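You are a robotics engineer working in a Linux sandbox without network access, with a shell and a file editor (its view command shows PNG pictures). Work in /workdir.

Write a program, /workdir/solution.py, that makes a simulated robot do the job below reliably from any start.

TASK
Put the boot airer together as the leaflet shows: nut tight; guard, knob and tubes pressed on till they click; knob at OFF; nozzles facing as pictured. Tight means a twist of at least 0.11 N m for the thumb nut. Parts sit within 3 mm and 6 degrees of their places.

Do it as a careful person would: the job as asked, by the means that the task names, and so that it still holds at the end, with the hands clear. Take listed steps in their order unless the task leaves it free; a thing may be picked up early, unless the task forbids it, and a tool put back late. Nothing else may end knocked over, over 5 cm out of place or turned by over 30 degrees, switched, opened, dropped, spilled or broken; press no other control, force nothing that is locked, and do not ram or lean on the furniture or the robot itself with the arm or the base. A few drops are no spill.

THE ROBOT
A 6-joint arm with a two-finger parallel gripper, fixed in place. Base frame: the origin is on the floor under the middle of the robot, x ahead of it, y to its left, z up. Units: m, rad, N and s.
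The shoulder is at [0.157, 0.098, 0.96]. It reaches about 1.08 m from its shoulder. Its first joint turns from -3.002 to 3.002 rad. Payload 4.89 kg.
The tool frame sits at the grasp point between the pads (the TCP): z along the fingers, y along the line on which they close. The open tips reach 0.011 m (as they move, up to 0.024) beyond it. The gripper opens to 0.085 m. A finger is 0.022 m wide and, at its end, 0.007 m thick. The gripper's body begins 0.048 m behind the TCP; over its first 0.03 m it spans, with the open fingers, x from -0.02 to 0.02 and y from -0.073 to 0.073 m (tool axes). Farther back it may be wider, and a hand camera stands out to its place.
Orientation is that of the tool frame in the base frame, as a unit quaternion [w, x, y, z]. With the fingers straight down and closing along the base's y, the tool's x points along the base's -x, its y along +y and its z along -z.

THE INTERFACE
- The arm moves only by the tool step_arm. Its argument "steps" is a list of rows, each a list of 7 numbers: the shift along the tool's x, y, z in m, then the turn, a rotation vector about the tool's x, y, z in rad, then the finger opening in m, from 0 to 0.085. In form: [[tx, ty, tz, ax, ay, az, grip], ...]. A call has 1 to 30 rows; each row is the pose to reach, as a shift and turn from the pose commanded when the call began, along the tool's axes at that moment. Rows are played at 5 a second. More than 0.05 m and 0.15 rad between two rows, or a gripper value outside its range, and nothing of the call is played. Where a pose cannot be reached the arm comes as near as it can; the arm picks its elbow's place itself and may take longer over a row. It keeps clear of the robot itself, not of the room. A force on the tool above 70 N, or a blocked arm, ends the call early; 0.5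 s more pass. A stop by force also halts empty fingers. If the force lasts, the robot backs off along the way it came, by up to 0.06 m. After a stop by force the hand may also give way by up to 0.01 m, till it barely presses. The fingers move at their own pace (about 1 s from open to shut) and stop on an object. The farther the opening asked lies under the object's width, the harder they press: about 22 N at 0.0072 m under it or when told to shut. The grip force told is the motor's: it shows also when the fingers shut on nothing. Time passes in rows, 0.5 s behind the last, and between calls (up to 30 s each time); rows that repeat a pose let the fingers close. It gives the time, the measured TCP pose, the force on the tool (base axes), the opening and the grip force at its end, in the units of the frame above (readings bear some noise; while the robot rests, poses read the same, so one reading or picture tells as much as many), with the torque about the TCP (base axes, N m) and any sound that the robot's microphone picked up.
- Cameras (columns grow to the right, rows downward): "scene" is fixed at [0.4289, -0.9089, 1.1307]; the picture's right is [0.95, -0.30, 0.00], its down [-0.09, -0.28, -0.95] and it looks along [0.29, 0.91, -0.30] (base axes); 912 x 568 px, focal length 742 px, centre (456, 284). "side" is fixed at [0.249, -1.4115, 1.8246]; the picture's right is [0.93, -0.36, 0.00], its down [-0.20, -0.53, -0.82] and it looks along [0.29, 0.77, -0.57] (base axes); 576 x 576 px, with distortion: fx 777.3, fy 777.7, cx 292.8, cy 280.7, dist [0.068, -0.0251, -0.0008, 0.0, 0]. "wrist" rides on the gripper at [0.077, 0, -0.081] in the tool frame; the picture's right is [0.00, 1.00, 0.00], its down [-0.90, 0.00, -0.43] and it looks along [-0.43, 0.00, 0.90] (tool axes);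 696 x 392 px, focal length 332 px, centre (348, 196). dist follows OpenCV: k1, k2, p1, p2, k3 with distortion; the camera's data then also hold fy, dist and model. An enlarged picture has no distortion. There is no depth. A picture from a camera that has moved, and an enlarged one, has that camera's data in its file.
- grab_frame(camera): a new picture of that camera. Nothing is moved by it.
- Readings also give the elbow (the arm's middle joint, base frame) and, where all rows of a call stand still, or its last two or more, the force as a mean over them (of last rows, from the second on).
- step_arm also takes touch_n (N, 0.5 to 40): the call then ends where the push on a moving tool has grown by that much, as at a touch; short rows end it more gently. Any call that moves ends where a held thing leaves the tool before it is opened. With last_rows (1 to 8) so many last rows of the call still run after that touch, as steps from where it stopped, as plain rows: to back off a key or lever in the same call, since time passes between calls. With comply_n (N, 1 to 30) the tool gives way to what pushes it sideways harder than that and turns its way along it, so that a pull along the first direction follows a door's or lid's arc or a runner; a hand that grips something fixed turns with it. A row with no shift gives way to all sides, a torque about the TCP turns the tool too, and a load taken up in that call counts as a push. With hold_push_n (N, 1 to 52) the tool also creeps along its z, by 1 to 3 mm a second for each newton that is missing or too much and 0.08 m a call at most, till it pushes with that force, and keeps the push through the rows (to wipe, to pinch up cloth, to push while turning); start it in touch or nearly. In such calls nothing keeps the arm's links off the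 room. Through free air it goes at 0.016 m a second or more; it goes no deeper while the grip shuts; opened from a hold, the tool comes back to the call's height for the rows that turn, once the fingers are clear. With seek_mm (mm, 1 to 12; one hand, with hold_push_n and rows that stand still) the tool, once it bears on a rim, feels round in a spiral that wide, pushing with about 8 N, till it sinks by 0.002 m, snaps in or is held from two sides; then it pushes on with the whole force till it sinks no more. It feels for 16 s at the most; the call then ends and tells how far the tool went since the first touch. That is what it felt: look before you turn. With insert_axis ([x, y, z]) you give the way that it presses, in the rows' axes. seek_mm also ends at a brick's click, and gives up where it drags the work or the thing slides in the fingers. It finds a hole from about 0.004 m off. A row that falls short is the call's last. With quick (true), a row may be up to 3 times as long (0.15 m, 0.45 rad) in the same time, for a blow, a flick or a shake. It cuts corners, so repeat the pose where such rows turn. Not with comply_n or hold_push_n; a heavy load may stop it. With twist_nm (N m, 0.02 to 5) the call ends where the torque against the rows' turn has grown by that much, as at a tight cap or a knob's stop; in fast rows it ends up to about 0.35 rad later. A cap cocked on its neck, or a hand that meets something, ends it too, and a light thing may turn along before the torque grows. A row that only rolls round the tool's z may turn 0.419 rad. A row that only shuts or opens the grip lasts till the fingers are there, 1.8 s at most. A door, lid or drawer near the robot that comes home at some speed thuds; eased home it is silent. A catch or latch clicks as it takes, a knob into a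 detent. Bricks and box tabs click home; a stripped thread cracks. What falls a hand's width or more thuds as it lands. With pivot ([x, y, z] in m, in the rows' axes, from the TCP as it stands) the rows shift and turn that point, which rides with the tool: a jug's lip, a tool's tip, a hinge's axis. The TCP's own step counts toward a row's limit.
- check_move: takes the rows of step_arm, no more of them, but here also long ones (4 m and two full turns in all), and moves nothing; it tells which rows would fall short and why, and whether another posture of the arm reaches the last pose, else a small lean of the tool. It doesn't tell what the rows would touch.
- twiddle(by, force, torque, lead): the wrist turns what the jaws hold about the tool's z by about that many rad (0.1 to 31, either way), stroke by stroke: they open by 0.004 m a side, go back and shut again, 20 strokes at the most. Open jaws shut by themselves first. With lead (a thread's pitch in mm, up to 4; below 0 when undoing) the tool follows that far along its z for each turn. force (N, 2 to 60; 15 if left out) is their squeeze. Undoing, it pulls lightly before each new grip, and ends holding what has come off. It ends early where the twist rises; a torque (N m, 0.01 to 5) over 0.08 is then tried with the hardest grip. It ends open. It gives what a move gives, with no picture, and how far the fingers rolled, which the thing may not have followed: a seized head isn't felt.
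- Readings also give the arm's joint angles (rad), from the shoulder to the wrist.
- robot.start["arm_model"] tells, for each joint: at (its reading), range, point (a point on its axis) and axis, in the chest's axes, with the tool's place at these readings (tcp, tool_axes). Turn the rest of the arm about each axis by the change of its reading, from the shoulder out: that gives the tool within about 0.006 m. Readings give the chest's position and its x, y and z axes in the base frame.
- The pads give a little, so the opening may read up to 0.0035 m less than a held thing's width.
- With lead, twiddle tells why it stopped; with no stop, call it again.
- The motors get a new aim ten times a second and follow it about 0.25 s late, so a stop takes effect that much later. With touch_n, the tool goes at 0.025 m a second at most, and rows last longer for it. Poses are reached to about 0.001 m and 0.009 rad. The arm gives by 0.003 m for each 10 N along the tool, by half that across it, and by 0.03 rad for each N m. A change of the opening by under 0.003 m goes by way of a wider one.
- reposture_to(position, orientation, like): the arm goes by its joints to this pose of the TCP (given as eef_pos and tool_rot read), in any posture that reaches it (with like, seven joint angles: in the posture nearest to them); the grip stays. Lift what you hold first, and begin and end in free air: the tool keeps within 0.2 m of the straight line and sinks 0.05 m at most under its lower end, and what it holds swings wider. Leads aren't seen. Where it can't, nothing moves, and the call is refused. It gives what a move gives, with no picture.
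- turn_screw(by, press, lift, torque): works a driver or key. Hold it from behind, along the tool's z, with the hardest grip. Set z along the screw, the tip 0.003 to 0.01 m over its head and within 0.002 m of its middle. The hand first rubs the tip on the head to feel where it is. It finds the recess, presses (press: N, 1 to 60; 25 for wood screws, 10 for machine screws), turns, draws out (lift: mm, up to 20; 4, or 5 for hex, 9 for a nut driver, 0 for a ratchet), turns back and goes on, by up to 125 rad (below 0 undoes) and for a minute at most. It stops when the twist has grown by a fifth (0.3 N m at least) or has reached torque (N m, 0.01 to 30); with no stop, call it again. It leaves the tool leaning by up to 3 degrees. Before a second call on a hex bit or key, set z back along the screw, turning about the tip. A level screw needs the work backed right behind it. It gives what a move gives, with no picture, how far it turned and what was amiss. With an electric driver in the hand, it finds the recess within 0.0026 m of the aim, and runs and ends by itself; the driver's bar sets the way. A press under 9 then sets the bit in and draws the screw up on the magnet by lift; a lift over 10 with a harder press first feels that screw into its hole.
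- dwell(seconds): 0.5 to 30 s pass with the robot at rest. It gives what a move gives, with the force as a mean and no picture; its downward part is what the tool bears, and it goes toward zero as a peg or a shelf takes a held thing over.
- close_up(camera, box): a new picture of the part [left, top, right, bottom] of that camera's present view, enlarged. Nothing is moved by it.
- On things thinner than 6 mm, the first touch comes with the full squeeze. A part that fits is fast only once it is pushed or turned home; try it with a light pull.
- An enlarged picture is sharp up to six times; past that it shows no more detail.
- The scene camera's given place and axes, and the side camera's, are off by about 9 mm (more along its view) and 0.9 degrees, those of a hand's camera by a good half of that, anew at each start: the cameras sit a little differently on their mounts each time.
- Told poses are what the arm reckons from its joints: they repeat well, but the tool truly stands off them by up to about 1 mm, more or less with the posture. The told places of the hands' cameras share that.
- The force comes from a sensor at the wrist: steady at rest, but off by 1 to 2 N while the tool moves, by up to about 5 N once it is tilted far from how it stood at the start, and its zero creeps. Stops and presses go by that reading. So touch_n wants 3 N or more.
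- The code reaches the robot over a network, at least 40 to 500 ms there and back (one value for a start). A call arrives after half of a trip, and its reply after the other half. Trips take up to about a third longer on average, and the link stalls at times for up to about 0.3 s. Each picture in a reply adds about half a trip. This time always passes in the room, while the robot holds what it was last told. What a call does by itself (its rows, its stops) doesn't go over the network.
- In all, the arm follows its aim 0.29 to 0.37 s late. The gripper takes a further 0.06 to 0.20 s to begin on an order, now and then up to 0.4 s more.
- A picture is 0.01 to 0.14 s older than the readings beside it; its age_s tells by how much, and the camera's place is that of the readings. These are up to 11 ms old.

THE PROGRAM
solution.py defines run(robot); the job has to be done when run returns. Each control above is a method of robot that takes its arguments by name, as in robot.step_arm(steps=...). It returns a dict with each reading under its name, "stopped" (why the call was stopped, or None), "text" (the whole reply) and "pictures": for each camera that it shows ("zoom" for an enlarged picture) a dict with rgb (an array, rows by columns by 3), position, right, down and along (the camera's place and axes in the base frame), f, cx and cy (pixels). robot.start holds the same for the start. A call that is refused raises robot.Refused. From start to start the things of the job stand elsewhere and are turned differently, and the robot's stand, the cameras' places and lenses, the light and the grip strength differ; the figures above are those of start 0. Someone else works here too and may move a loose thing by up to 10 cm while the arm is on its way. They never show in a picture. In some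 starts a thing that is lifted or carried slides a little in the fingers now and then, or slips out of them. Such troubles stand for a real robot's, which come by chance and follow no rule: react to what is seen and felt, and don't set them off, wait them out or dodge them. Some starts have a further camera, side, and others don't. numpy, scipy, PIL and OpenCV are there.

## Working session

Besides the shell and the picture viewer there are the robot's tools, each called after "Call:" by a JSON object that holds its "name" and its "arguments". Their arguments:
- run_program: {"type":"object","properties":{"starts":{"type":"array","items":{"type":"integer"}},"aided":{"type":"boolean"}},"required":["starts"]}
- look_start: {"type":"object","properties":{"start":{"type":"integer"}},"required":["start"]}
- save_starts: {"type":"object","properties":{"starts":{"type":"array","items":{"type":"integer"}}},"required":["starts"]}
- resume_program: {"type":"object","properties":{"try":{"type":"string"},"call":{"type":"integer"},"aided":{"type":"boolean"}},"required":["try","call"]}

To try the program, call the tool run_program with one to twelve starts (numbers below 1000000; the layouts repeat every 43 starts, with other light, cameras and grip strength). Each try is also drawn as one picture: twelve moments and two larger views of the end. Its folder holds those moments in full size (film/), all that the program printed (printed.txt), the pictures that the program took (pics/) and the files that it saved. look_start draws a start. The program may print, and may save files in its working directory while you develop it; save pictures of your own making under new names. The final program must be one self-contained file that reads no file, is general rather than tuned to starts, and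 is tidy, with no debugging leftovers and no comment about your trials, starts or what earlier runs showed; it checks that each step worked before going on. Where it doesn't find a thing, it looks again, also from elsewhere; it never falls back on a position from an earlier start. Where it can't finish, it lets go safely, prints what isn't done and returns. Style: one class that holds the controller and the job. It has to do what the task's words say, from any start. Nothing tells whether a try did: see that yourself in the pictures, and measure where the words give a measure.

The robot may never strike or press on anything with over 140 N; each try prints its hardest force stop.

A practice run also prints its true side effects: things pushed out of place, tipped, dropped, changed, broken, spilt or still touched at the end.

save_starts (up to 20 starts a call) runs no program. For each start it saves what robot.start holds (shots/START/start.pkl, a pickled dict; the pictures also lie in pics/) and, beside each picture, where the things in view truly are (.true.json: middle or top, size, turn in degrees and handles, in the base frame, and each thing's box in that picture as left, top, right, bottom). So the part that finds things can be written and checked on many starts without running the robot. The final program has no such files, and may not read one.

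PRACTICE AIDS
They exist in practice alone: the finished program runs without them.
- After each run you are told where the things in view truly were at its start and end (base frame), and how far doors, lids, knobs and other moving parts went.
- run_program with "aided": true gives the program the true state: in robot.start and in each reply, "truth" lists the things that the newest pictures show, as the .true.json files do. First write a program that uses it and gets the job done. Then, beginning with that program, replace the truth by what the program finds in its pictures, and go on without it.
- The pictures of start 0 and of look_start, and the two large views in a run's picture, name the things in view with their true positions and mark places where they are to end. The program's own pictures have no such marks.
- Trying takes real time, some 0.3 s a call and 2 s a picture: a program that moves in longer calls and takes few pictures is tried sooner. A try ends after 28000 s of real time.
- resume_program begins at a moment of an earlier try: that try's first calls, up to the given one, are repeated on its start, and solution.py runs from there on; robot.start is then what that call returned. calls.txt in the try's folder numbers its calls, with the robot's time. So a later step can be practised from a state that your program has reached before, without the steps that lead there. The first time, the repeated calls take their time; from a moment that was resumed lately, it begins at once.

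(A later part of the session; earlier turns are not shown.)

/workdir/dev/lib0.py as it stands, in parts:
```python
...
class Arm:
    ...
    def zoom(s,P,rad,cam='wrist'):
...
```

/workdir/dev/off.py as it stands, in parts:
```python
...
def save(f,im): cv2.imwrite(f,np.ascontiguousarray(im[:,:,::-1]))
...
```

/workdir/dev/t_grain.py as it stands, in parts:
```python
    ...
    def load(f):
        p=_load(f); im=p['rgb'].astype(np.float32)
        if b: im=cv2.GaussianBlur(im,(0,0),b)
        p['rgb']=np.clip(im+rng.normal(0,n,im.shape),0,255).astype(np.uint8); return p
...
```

View /workdir/runs/044_start1427/film.png

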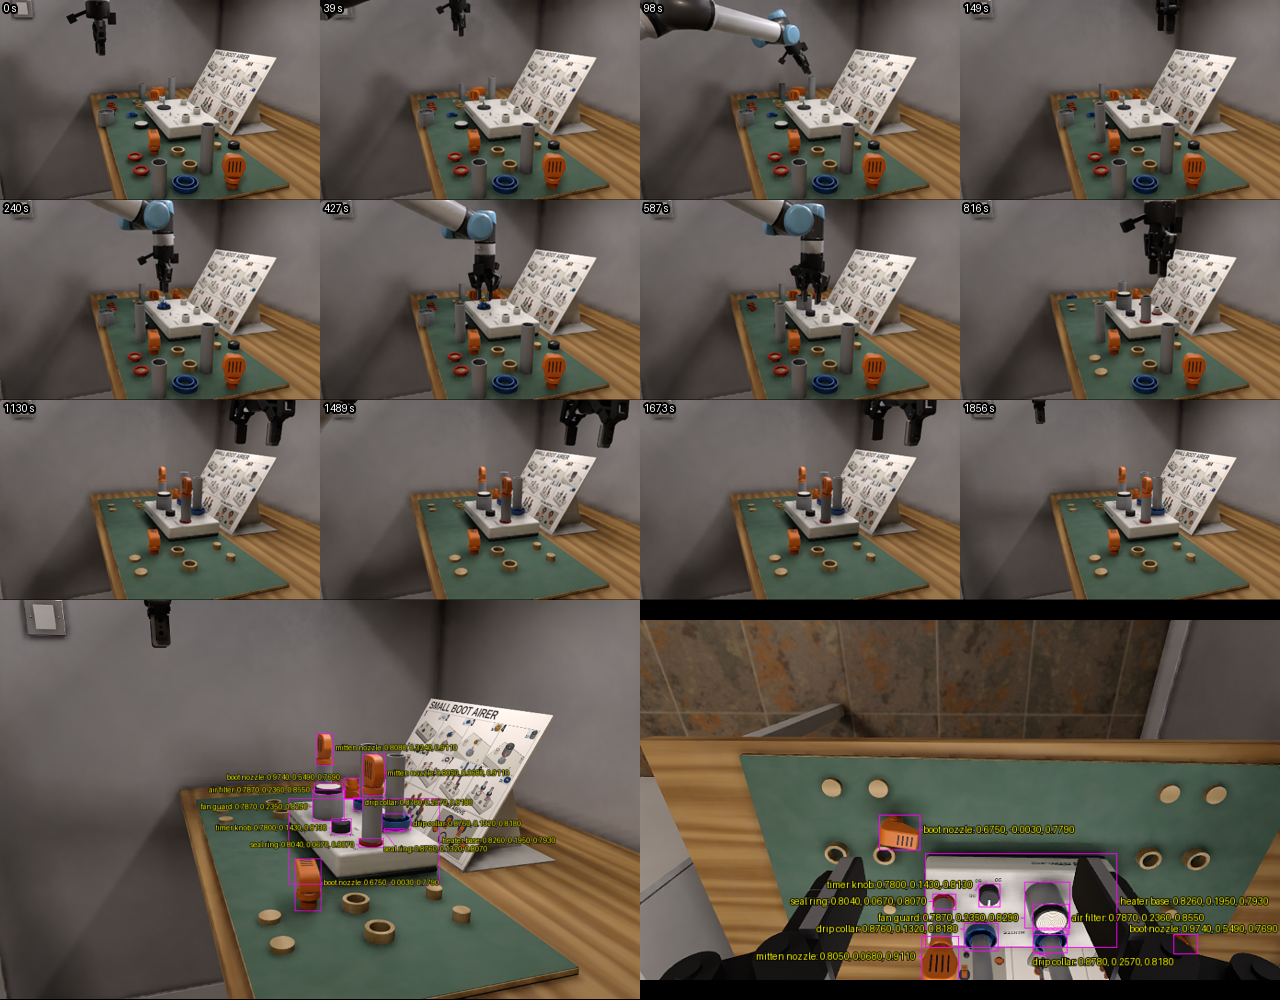

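```bash
cd /workdir; sed -n 172,300p dev/p3_move.py; sed -n 346,500p dev/p1_geo.py; cat dev/t_far.py
```

```text
    def choose_grasp(self, part, placing, limit=np.inf):
        """The cheapest way to take a part, or None; placing gives a grasp's further cost and its goal."""
        own = [] if part.kind is SEAL else moved(part.pose, part.kind.bodies)
        floors, others = self.floors() + own, self.clutter(part)
        middle = apply(part.pose, part.kind.middle)
        around = [body for body in others if norm(body.bounds.mean(0)[:2] - middle[:2]) > 5 * MM]
        options = []
        for frame, style in product(self.frames(part), PINCHES[part.kind]):
            for spin, lean in product(style.spins, style.leans):
                tool = frame @ self.grasp_pose(style, spin, lean)
                if tool[2, 2] < -0.55 and abs(tool[2, 1]) < 0.6 and posture(tool) is not None:
                    cost = (style.cost + style.leans[lean] + angle(tool[:3, 2], -Z) ** 2 * 4
                            + 4 * abs(tool[2, 1]) + 0.3 * angle(tool[:3, 1], Y)
                            + self.doubt * self.chance.random())
                    options += [(cost + 2 * n, frame, style, spin, lean, style.width + slack * MM)
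                                for n, slack in enumerate(style.slacks)]
        best = None
        for cost, frame, style, spin, lean, opening in sorted(options, key=lambda entry: entry[0]):
            if cost >= limit:
                break
            grasp = self.grasp_pose(style, spin, lean)
            extra, goal = placing(frame, style, spin, lean, opening)
            cost += extra
            if cost < limit:
                cost += self.crowding([frame @ grasp @ shift(-Z * back) for back in (0, 0.02, HOVER)],
                                      self.cargo(opening), floors, others)
            if cost < limit and own:
                overlap = -self.leeway(frame @ grasp, self.cargo(style.width), own)
                cost += 25 * ramp(overlap, 2.5 * MM, 5.5 * MM)
            if cost < limit:
                cost += self.crowding([shift(Z * up) @ frame @ grasp for up in (0.03, 0.06)],
                                      self.cargo(style.width, Record(kind=part.kind, hold=inv(grasp))),
                                      floors[:1], around) / 2
            if cost < limit:
                limit = cost
                best = Record(cost=cost, part=part, frame=frame, grasp=grasp, opening=opening, style=style,
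                              goal=goal)
                best.info = (PINCHES[part.kind].index(style), float(spin), lean, round(opening / MM))  #DEV
        return best

    def plan_fitting(self, part, step, spots, limit=np.inf):
        """A plan to bring a part to one of the spots; its goal is (spot, yaw)."""
        floors, others = self.floors(), self.clutter(part)

        @lru_cache(maxsize=None)
        def trouble(style, spin, lean, opening, spot):
            down, above = (self.seat_pose(spot, 0, height) @ self.grasp_pose(style, spin, lean)
                           for height in (step.release, step.hover + 0.01))
            if self.leeway(down, self.cargo(style.width), others, 0) < -2 * MM:
                return np.inf
            poses = [down, above, down @ shift(-Z * HOVER)]
            return (self.crowding(poses, self.cargo(opening), floors, others)
                    + 0.8 * angle(down[:3, 1], Y) + 2 * max(0, -down[2, 0]))

        def placing(frame, style, spin, lean, opening):
            if style.soft or (part.kind is SEAL and angle(frame[:3, 2], Z) > 5 * DEG):
                return np.inf, None
            return min((trouble(style, (spin + yaw) % 360, lean, opening, spot), (spot, yaw))
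                       for spot in spots for yaw in step.yaws or range(0, 360, 15))

        return self.choose_grasp(part, placing, limit)

    def plan_moving(self, part, place):
        """A plan to set a part down at a place; its goal is the pose there, rolled to suit the hand."""
        floors, others = self.floors(), self.clutter(part)

        def placing(frame, style, spin, lean, opening):
            if part.kind is SEAL and not style.soft:
                return np.inf, None
            goal, grasp = place @ inv(part.pose) @ frame, self.grasp_pose(style, spin, lean)
            if part.kind not in NOZZLES and abs(goal[2, 2]) < 0.9:
                goal = goal @ turn(swing(grasp[:3, 2] * [1, 1, 0], goal[2, :3] * [-1, -1, 0]))
            down = shift(Z * MM) @ goal @ grasp
            poses = [shift(Z * HOVER * n) @ down for n in range(4)] + [down @ shift(-Z * HOVER)]
            return self.crowding(poses, self.cargo(opening), floors, others), goal

        return self.choose_grasp(part, placing)

    def plan_pushing(self, part):
        """Where shut fingers go down behind a part and the way that leads into free room, or None."""
        balls, middle = placed(part.pose, part.kind.skin), apply(part.pose, part.kind.inside.mean(0))
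        floors, others = self.floors(), self.clutter(part)
        foot = np.r_[middle[:2], balls[:, 2].min() + 3 * MM]
        fences = [body for body in floors + others if body.bounds[1, 2] > foot[2]]

        def merit(way):
            x, y, _ = apply(inv(self.board), middle + way)
            return (sum(gap(balls + np.r_[way * t, 0], fences, 0.08) for t in (0.3, 0.6, 1))
                    - max(0, abs(x + 0.08) - 0.14, abs(y) - 0.42) + 0.002 * self.doubt * self.chance.random())

        own = moved(part.pose, part.kind.bodies)
        for way in sorted(circle(45, 0, 24), key=merit)[:11:-1]:
            behind = next(foot - unit(way) * back for back in np.arange(0.01, 0.1, 0.002)
                          if norm((balls[:, :3] - foot + unit(way) * back)[:, :2]).min() > 0.015)
            for lean, yaw in product((0, 15, -15, 30, -30), sorted(range(-165, 181, 15), key=abs)):
                poise = turn(Z * yaw * DEG) @ turn(Y * lean * DEG) @ DOWN @ shift(-Z * tip(0))
                start = shift(behind + Z * abs(lean) * 0.2 * MM) @ poise
                poses = [shift(way * t + Z * up) @ start for t in (0, 0.5, 1) for up in (0, HOVER, 2 * HOVER)]
                if (self.crowding(poses, self.cargo(0), floors, others) < 3
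                        and self.leeway(start, self.cargo(0), own) > 0):
                    return start, way
        return None

    @staticmethod
    def attitudes(part):
        """How a part may be set down, the best first: poses, each with the gap left under it (mm).

        A flat part falls upright from a slant; any other that is upside down goes on its side first.
        """
        kind, axis = part.kind, part.pose[:3, 2]
        upright = turn(swing(axis, Z)) @ part.pose
        if axis[2] > 0.57:
            return [(upright, 0)]
        if axis[2] > -0.4:
            return [(upright, 0), (turn(X * 40 * DEG), 0)] if kind.flat else [(part.pose, 0)]
        slants = [(turn(X * tilt * DEG), drop) for tilt, drop in ((60, 33), (70, 12), (70, 33))]
        sides = [(rest, 3 if kind.flat else 0) for rest in kind.rests if abs(rest[1, 2]) > 0.9]
        return slants + sides if kind.flat and kind is not NUT else sides

    def free_places(self, part):
        """Poses for a part on clear patches of the board; if it lies, rather with its top to the arm."""
        bodies = self.clutter(part) + moved(self.base, HEATER) + moved(self.board, SEAL_STANDS)
        for pose, drop in self.attitudes(part):
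            places, centred = [], shift(-apply(pose, part.kind.middle)) @ pose
            for spin, patch in product((0, 50, -50, 100, -100, 150, -150), PATCHES):
                patch = apply(self.board, np.array([*patch, drop]) * MM)
                heading = swing(pose[:3, 2] * [1, 1, 0], (SHOULDER - patch) * [1, 1, 0]) * (pose[2, 2] < 0.9)
                place = shift(patch) @ turn(heading + Z * spin * DEG) @ centred
             for value in range(-most, most + 1, 10)}
    return Record(width=width * MM, height=height, depth=depth, floor=floor, roof=roof, spins=spins,
                  aside=aside, leans=leans, slacks=slacks, cost=cost, squeeze=squeeze * MM, soft=soft)


BY_THE_WALL = pinch(12, 4, 2.5, 1.5, spins=range(0, 360, 30), lean=0, aside=(0, 13.2), slacks=[7.5])
BY_THE_FLANGE = pinch(34.5, 16, 6, -20, lean=150, cost=16)
PINCHES = {
    FAN: [pinch(19.5, 16, 3.5, 12.5, lean=0), pinch(47, 6, 9, 1.5, 14, spins=range(0, 360, 45), cost=6)],
    NUT: [pinch(23.5, 6, 9, 2, 9, lean=20)],
    GUARD: [pinch(59.5, 38, 10, 2, 40, lean=130)],
    KNOB: [pinch(33.5, 9, 9, 3, 16, spins=np.arange(11.25, 360, 22.5), lean=40)],
    FILTER: [pinch(52, 8, 9, 8.7, lean=20, cost=2), pinch(52, 8, 9, 2, 14)],
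    SEAL: [BY_THE_WALL,
           *(pinch(39, 3, depth, -20, lean=90, cost=3 - depth, squeeze=13, soft=True)
             for depth in (3, 1.7, 0.5))],
    SHORT: [pinch(32, 64 - 16 * n, 8, lean=130, cost=1.6 * n, blind=(30, 40)) for n in range(3)],
    LONG: [pinch(32, 109 - 16 * n, 8, lean=130, cost=1.6 * n, blind=(30, 40)) for n in range(4)],
    COLLAR: [pinch(58, 8, 9, 2.5, 14)],
    MITTEN: [pinch(18, 60, 10, spins=[0, 180], lean=50),
             pinch(50.5, 51, 7, spins=[90, 270], lean=130, cost=4), BY_THE_FLANGE],
    BOOT: [*(pinch(30, 47, 8, spins=[90 - 90 * s], lean=50, aside=(-5 * s, 0)) for s in (1, -1)),
           *(pinch(61, 47, 7, spins=[90 * s], lean=130, aside=(0, 15 * s), cost=4) for s in (1, -1)),
           BY_THE_FLANGE]}


def step(kind, spots, seat, mouth, release=None, yaws=None, clicks=False):
    """Parts of a kind go on at the spots.

    Heights of a part's underside (mm): where it sits, where it first meets its mate, and where the
    hand lets it go. yaws: the ways that it may face (degrees), if that matters.
    """
    return Record(kind=kind, spots=spots, seat=seat * MM, mouth=mouth * MM, hover=(max(mouth, 78) + 14) * MM,
                  release=(release or seat) * MM, yaws=yaws, clicks=clicks)


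PITCH, TIGHT = 1.25 * MM, 0.16
AWKWARD, FAR = 16, 0.88
HANGING = [(Z * 18.5, apply(turn(Z * a * DEG), X * 28)) for a in range(0, 360, 45)]
SPIRAL = [apply(turn(Z * 2.4 * n), -X * np.sqrt(n) * 0.65 * MM) for n in range(10)]
STEPS = [step(FAN, [MOTOR], 60, 86),
         step(NUT, [MOTOR], 78, 86, release=84),
         step(GUARD, [MOTOR], DECK, 86, clicks=True),
         step(KNOB, [SPINDLE], DECK, 66, yaws=[0], clicks=True),
         step(FILTER, [MOTOR], 97, 104),
         step(SEAL, SPIGOTS, DECK, 78, release=77.5),
         step(SHORT, MITTEN_SPIGOTS, 60, 78, clicks=True),
         step(LONG, BOOT_SPIGOTS, 60, 78, clicks=True),
         step(COLLAR, BOOT_SPIGOTS, 60, 185, release=124),
         step(MITTEN, MITTEN_SPIGOTS, 122, 140, yaws=[90, 270]),
         step(BOOT, BOOT_SPIGOTS, 167, 185, yaws=[0])]
STEP_OF = {step.kind: step for step in STEPS}


# --------------------------------------------------------------- hand and arm

CAMERA = shift(0.077, 0, -0.0807) @ turn(Y * -25.5 * DEG) @ turn(Z * 90 * DEG)
OPEN, HOVER = 0.085, 0.045
HOME = np.array([0.5, 0.1, 1.12])


def tip(opening):
    """How far the finger tips reach beyond the TCP."""
    return np.sqrt(0.0567 ** 2 - (opening / 2 - 0.0054) ** 2) - 0.0319


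@lru_cache(maxsize=None)
def hand(opening_mm):
    """The hand's solids in the tool frame; the first four are the fingers."""
    y, z = opening_mm / 2, tip(opening_mm * MM) / MM

    def pair(half, outline):
        return [solid(np.array([(x, s * a, b) for x in (-half, half) for a, b in outline]) * MM)
                for s in (-1, 1)]

    return (pair(11, [(y, z), (y + 7, z), (y, z - 38), (y + 7, z - 38)])
            + pair(8, [(y + 7, z - 5), (y + 14, z - 10), (y + 14, z - 40), (y, z - 40)])
            + pair(14, [(y, z - 38), (y + 14, z - 36), (y + 31, z - 43), (y + 33, z - 52),
                        (68, -76), (63, -98), (10, -98), (y, z - 52)])
            + pair(20, [(y, z - 42), (y + 12, z - 42), (y + 12, z - 54), (20, -80), (6, -70)])
            + [box((-16, 16), (-30, 30), (-48, -105)), drum((39, -98), (39, -160)),
               box((-57, -30), (-20, 20), (-84, -126)), box((30, 80), (-8, 8), (-102, -128)),
               box((-14, 14), (-13, 13), (-35, -2), CAMERA)])


@lru_cache(maxsize=None)
def hand_skin(opening_mm):
    solids = hand(opening_mm)
    return np.vstack([skin(solids[:4], 3.5, 1), skin(solids[4:9], 8, 3), skin(solids[9:], 12, 8)])


SHOULDER = np.array([0.06, 0, 0.96])
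UPPER_ARM, FOREARM, SIDESTEP, WRIST_LINK, HAND_LENGTH = 0.425, 0.392, 0.134, 0.1, 0.242
# The elbow's stretch and fold (cosines), the hand's cant and roll.
LIMITS, MARGINS = np.array([0.978, 0.93, 78 * DEG, 3.03]), np.array([0.009, 0.01, 7 * DEG, 0.12])
# The camera and the knuckles, and how far each has to stay from the forearm's axis.
BULGES = np.array([(*apply(CAMERA, -Z * 0.02), 0.085), (0, 0.05, -0.08, 0.09), (0, -0.05, -0.08, 0.09)])
# A compact posture, and how far each joint goes toward it on a detour.
TUCKED = np.array([0, 0.1, 1.7, 0, 0, 0])
DETOURS = [(0, 0, 0, 0, 0, 0), (0, 0, 0, 0, 0.4, 0), (0, 0.5, 0.5, 0, 0.2, 0), (0, 1, 1, 0.5, 0.4, 0)]


def posture(pose, spare=0.0):
    """Swing, upper arm and forearm slopes, and the hand's pitch, cant and roll; None if out of reach.

    spare: how much of the usual margin to the joints' limits has to remain, from 0 to 1.
    """
    wrist = apply(pose, -Z * HAND_LENGTH) - SHOULDER
    if norm(wrist[:2]) < 0.25 + 0.02 * spare:
        return None
    heading = np.arctan2(wrist[1], wrist[0]) - np.arcsin(SIDESTEP / norm(wrist[:2]))
    back = turn(-Z * heading)
    m = back @ pose @ DOWN
    pitch, cant, roll = np.arctan2(m[0, 2], m[2, 2]), -np.arcsin(m[1, 2]), np.arctan2(m[1, 0], m[1, 1])
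    out, _, up = apply(back, wrist) - apply(turn(Y * pitch), X * WRIST_LINK)
    cosine = (out ** 2 + up ** 2 - UPPER_ARM ** 2 - FOREARM ** 2) / (2 * UPPER_ARM * FOREARM)
    if np.any([cosine, -cosine, abs(cant), abs(roll)] > LIMITS - spare * MARGINS):
        return None
    bend = np.arccos(cosine)
    upper = np.arctan2(out, up) - np.arctan2(FOREARM * np.sin(bend), UPPER_ARM + FOREARM * cosine)
    if abs(upper + bend - pitch - 1.8) > 2.9 - 0.08 * spare:
        return None
    return np.array([heading, upper, upper + bend, pitch, cant, roll])


def stance(angles):
    """The tool's pose at a posture, and balls that cover the forearm and wrist."""
    heading, upper, fore, pitch, cant, roll = angles
    root = shift(SHOULDER) @ turn(Z * heading)
    elbow = apply(turn(Y * upper), Z * UPPER_ARM)
    first = elbow + apply(turn(Y * fore), Z * FOREARM)
    second = first + Y * SIDESTEP
    wrist = shift(second) @ turn(Y * pitch) @ shift(X * WRIST_LINK) @ turn(X * cant) @ turn(Z * roll) @ DOWN
    chain = [(elbow, first, 14, 0.05), (first - Y * 0.02, second - Y * 0.04, 5, 0.05),
             (1.2 * second - 0.2 * wrist[:3, 3], wrist[:3, 3], 5, 0.05),
             (wrist[:3, 3], apply(wrist, Z * 0.07), 4, 0.05)]
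    balls = np.vstack([np.c_[apply(root, np.linspace(a, b, n)), np.full(n, r)] for a, b, n, r in chain])
    return root @ wrist @ shift(Z * HAND_LENGTH), balls


def sweep(start, end):
    """The tool's poses from just after one posture up to another, in rows that the arm accepts."""
    fine = [stance(angles)[0] for angles in np.linspace(start, end, 41)]
    pace = max(max(norm(b[:3, 3] - a[:3, 3]) / 0.045, norm(rotvec(inv(a) @ b)) / 0.13)
               for a, b in zip(fine, fine[1:]))
    return [stance(angles)[0] for angles in np.linspace(start, end, int(40 * pace) + 2)[1:]]


class Setback(Exception):
    """A step did not work out; it may be tried again."""
"""dry runs of stored worlds (also mirrored) at far stands; only the far or tilted parts are really planned"""
__name__='x'
exec(open('/workdir/dev/t_job.py').read())
W=pickle.load(open('/workdir/dev/worlds.pkl','rb'))
M=np.diag([1.,-1,1,1])
def far(s,mirror,xy,reach=.86):
    w=W[s]; a=Assembler(F(0)); out=[]
    def log(*x):
        if x[0]=='SETBACK' or (x[0]=='plan' and (x[2]>12 or x[4]=='aside')):
            t=' '.join(map(str,x[1:]))
            if t not in out: out.append(t)
    a.clings=lambda p:False; a.log=log; a.keep=lambda *x:None; a.refit=lambda part,start,*x:(start,1.0); a.find_parts=lambda v:None; a.tour=lambda s:[]
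    sd=a.set_down
    def set_down(place):
        p=a.load; sd(place); p.pose=place
    a.set_down=set_down
    a.base=a.board=shift(*xy,.75); m=M if mirror else np.eye(4)
    a.leaflet=[solid(apply(a.base@m@inv(w['base']),p)) for p in w['leaflet']]
    a.parts=[Record(kind=KINDS[n],pose=a.settled(KINDS[n],a.base@m@inv(w['base'])@p@m,9,4),seat=None,shifted=False) for n,p in w['parts']]
    a.glide(shift(HOME)@DOWN); failed=[]
    for st in STEPS:
        P=[p for p in a.parts if p.kind is st.kind]
        try:
            for n in range(4):
                if not a.look_ahead(st): break
                out.append('^early@'+st.kind.name)
        except Setback as e: log('SETBACK','early',e); a.load=None; a.robot.held=False
        if any(norm((p.pose[:3,3]-SHOULDER)[:2])>reach for p in P):
            for n in range(6):
                try: a.fit_next(st)
                except Setback as e:
                    log('SETBACK',e); os.environ.get('TB') and __import__('traceback').print_exc(); a.load=None; a.robot.held=False; break
                if not a.free_spots(st): break
            failed+=[f"{p.kind.name} r{norm((p.pose[:3,3]-SHOULDER)[:2]):.2f} {desc(a,p.kind,p.pose)}" for p in P if not p.seat]
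        for p in P:
            if not p.seat: p.seat=a.free_spots(st)[0]; p.pose=a.seat_pose(p.seat,(st.yaws or [0])[0],st.seat)
    return a,failed,out
if len(sys.argv)>2:
    os.chdir('/tmp'); xy=float(sys.argv[1]),float(sys.argv[2])
    for s in (map(int,sys.argv[3:]) if sys.argv[3:] else sorted(W)):
        for mirror in (0,1):
            t=time.time(); a,failed,out=far(s,mirror,xy if xy[0] else W[s]['base'][:2,3])
            if failed or out: print(s,mirror,f'{time.time()-t:.0f}s','FAIL' if failed else 'ok',failed,out,flush=True)
```

```bash
cd /workdir; python3 - <<'EOF'
from PIL import Image
import numpy as np, glob, json
run='044_start1427'
fs=sorted(glob.glob(f'/workdir/runs/{run}/pics/*zoom.png'),key=lambda f:int(f.split('/')[-1].split('_')[0]))
F=[json.load(open(f[:-3]+'json')) for f in fs]
f0=F[0]['f']; wide=[abs(x['f']-f0)<1 for x in F]
st=[i for i in range(16,len(fs)-8) if all(wide[i:i+8]) and not wide[i-1]]; print(st,len(fs))
rows=[]
for s in st:
    r=[]
    for i in (s-2,s-1,s+3,s+4):
        im=Image.open(fs[i]).convert('RGB'); im.thumbnail((348,196)); c=Image.new('RGB',(348,196)); c.paste(im,(0,0)); r.append(np.array(c))
    rows.append(np.hstack(r))
Image.fromarray(np.vstack(rows)).save('/tmp/a.png')
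EOF
```

```text
[21, 37, 114, 128] 298
```

View /tmp/a.png

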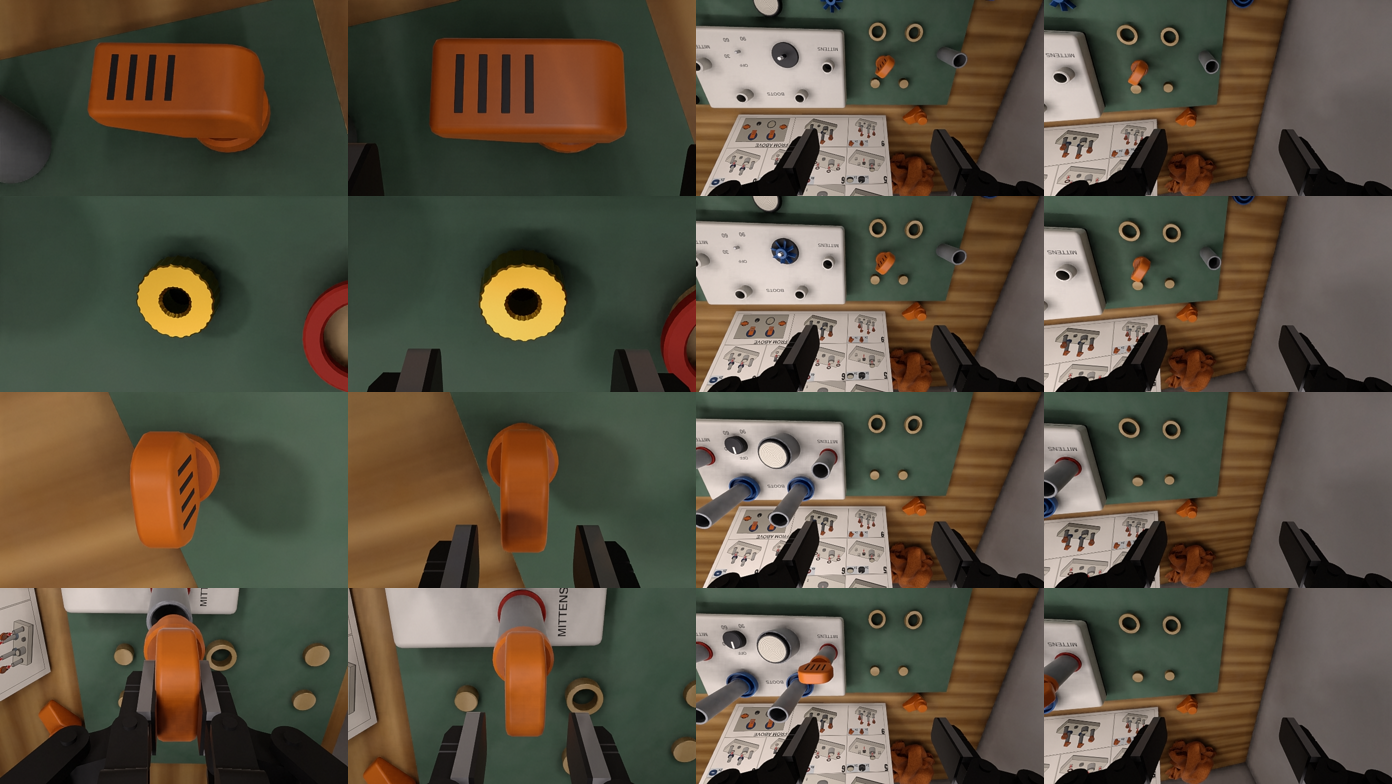

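```bash
cd /workdir; cmp solution.py runs/044_start1792/solution.py && cmp solution.py runs/043_start85/solution.py && echo same; grep -cE "#DEV|open\(|pickle|truth" solution.py; python3 -m py_compile solution.py && echo compiles
```

```text
same
0
compiles
```

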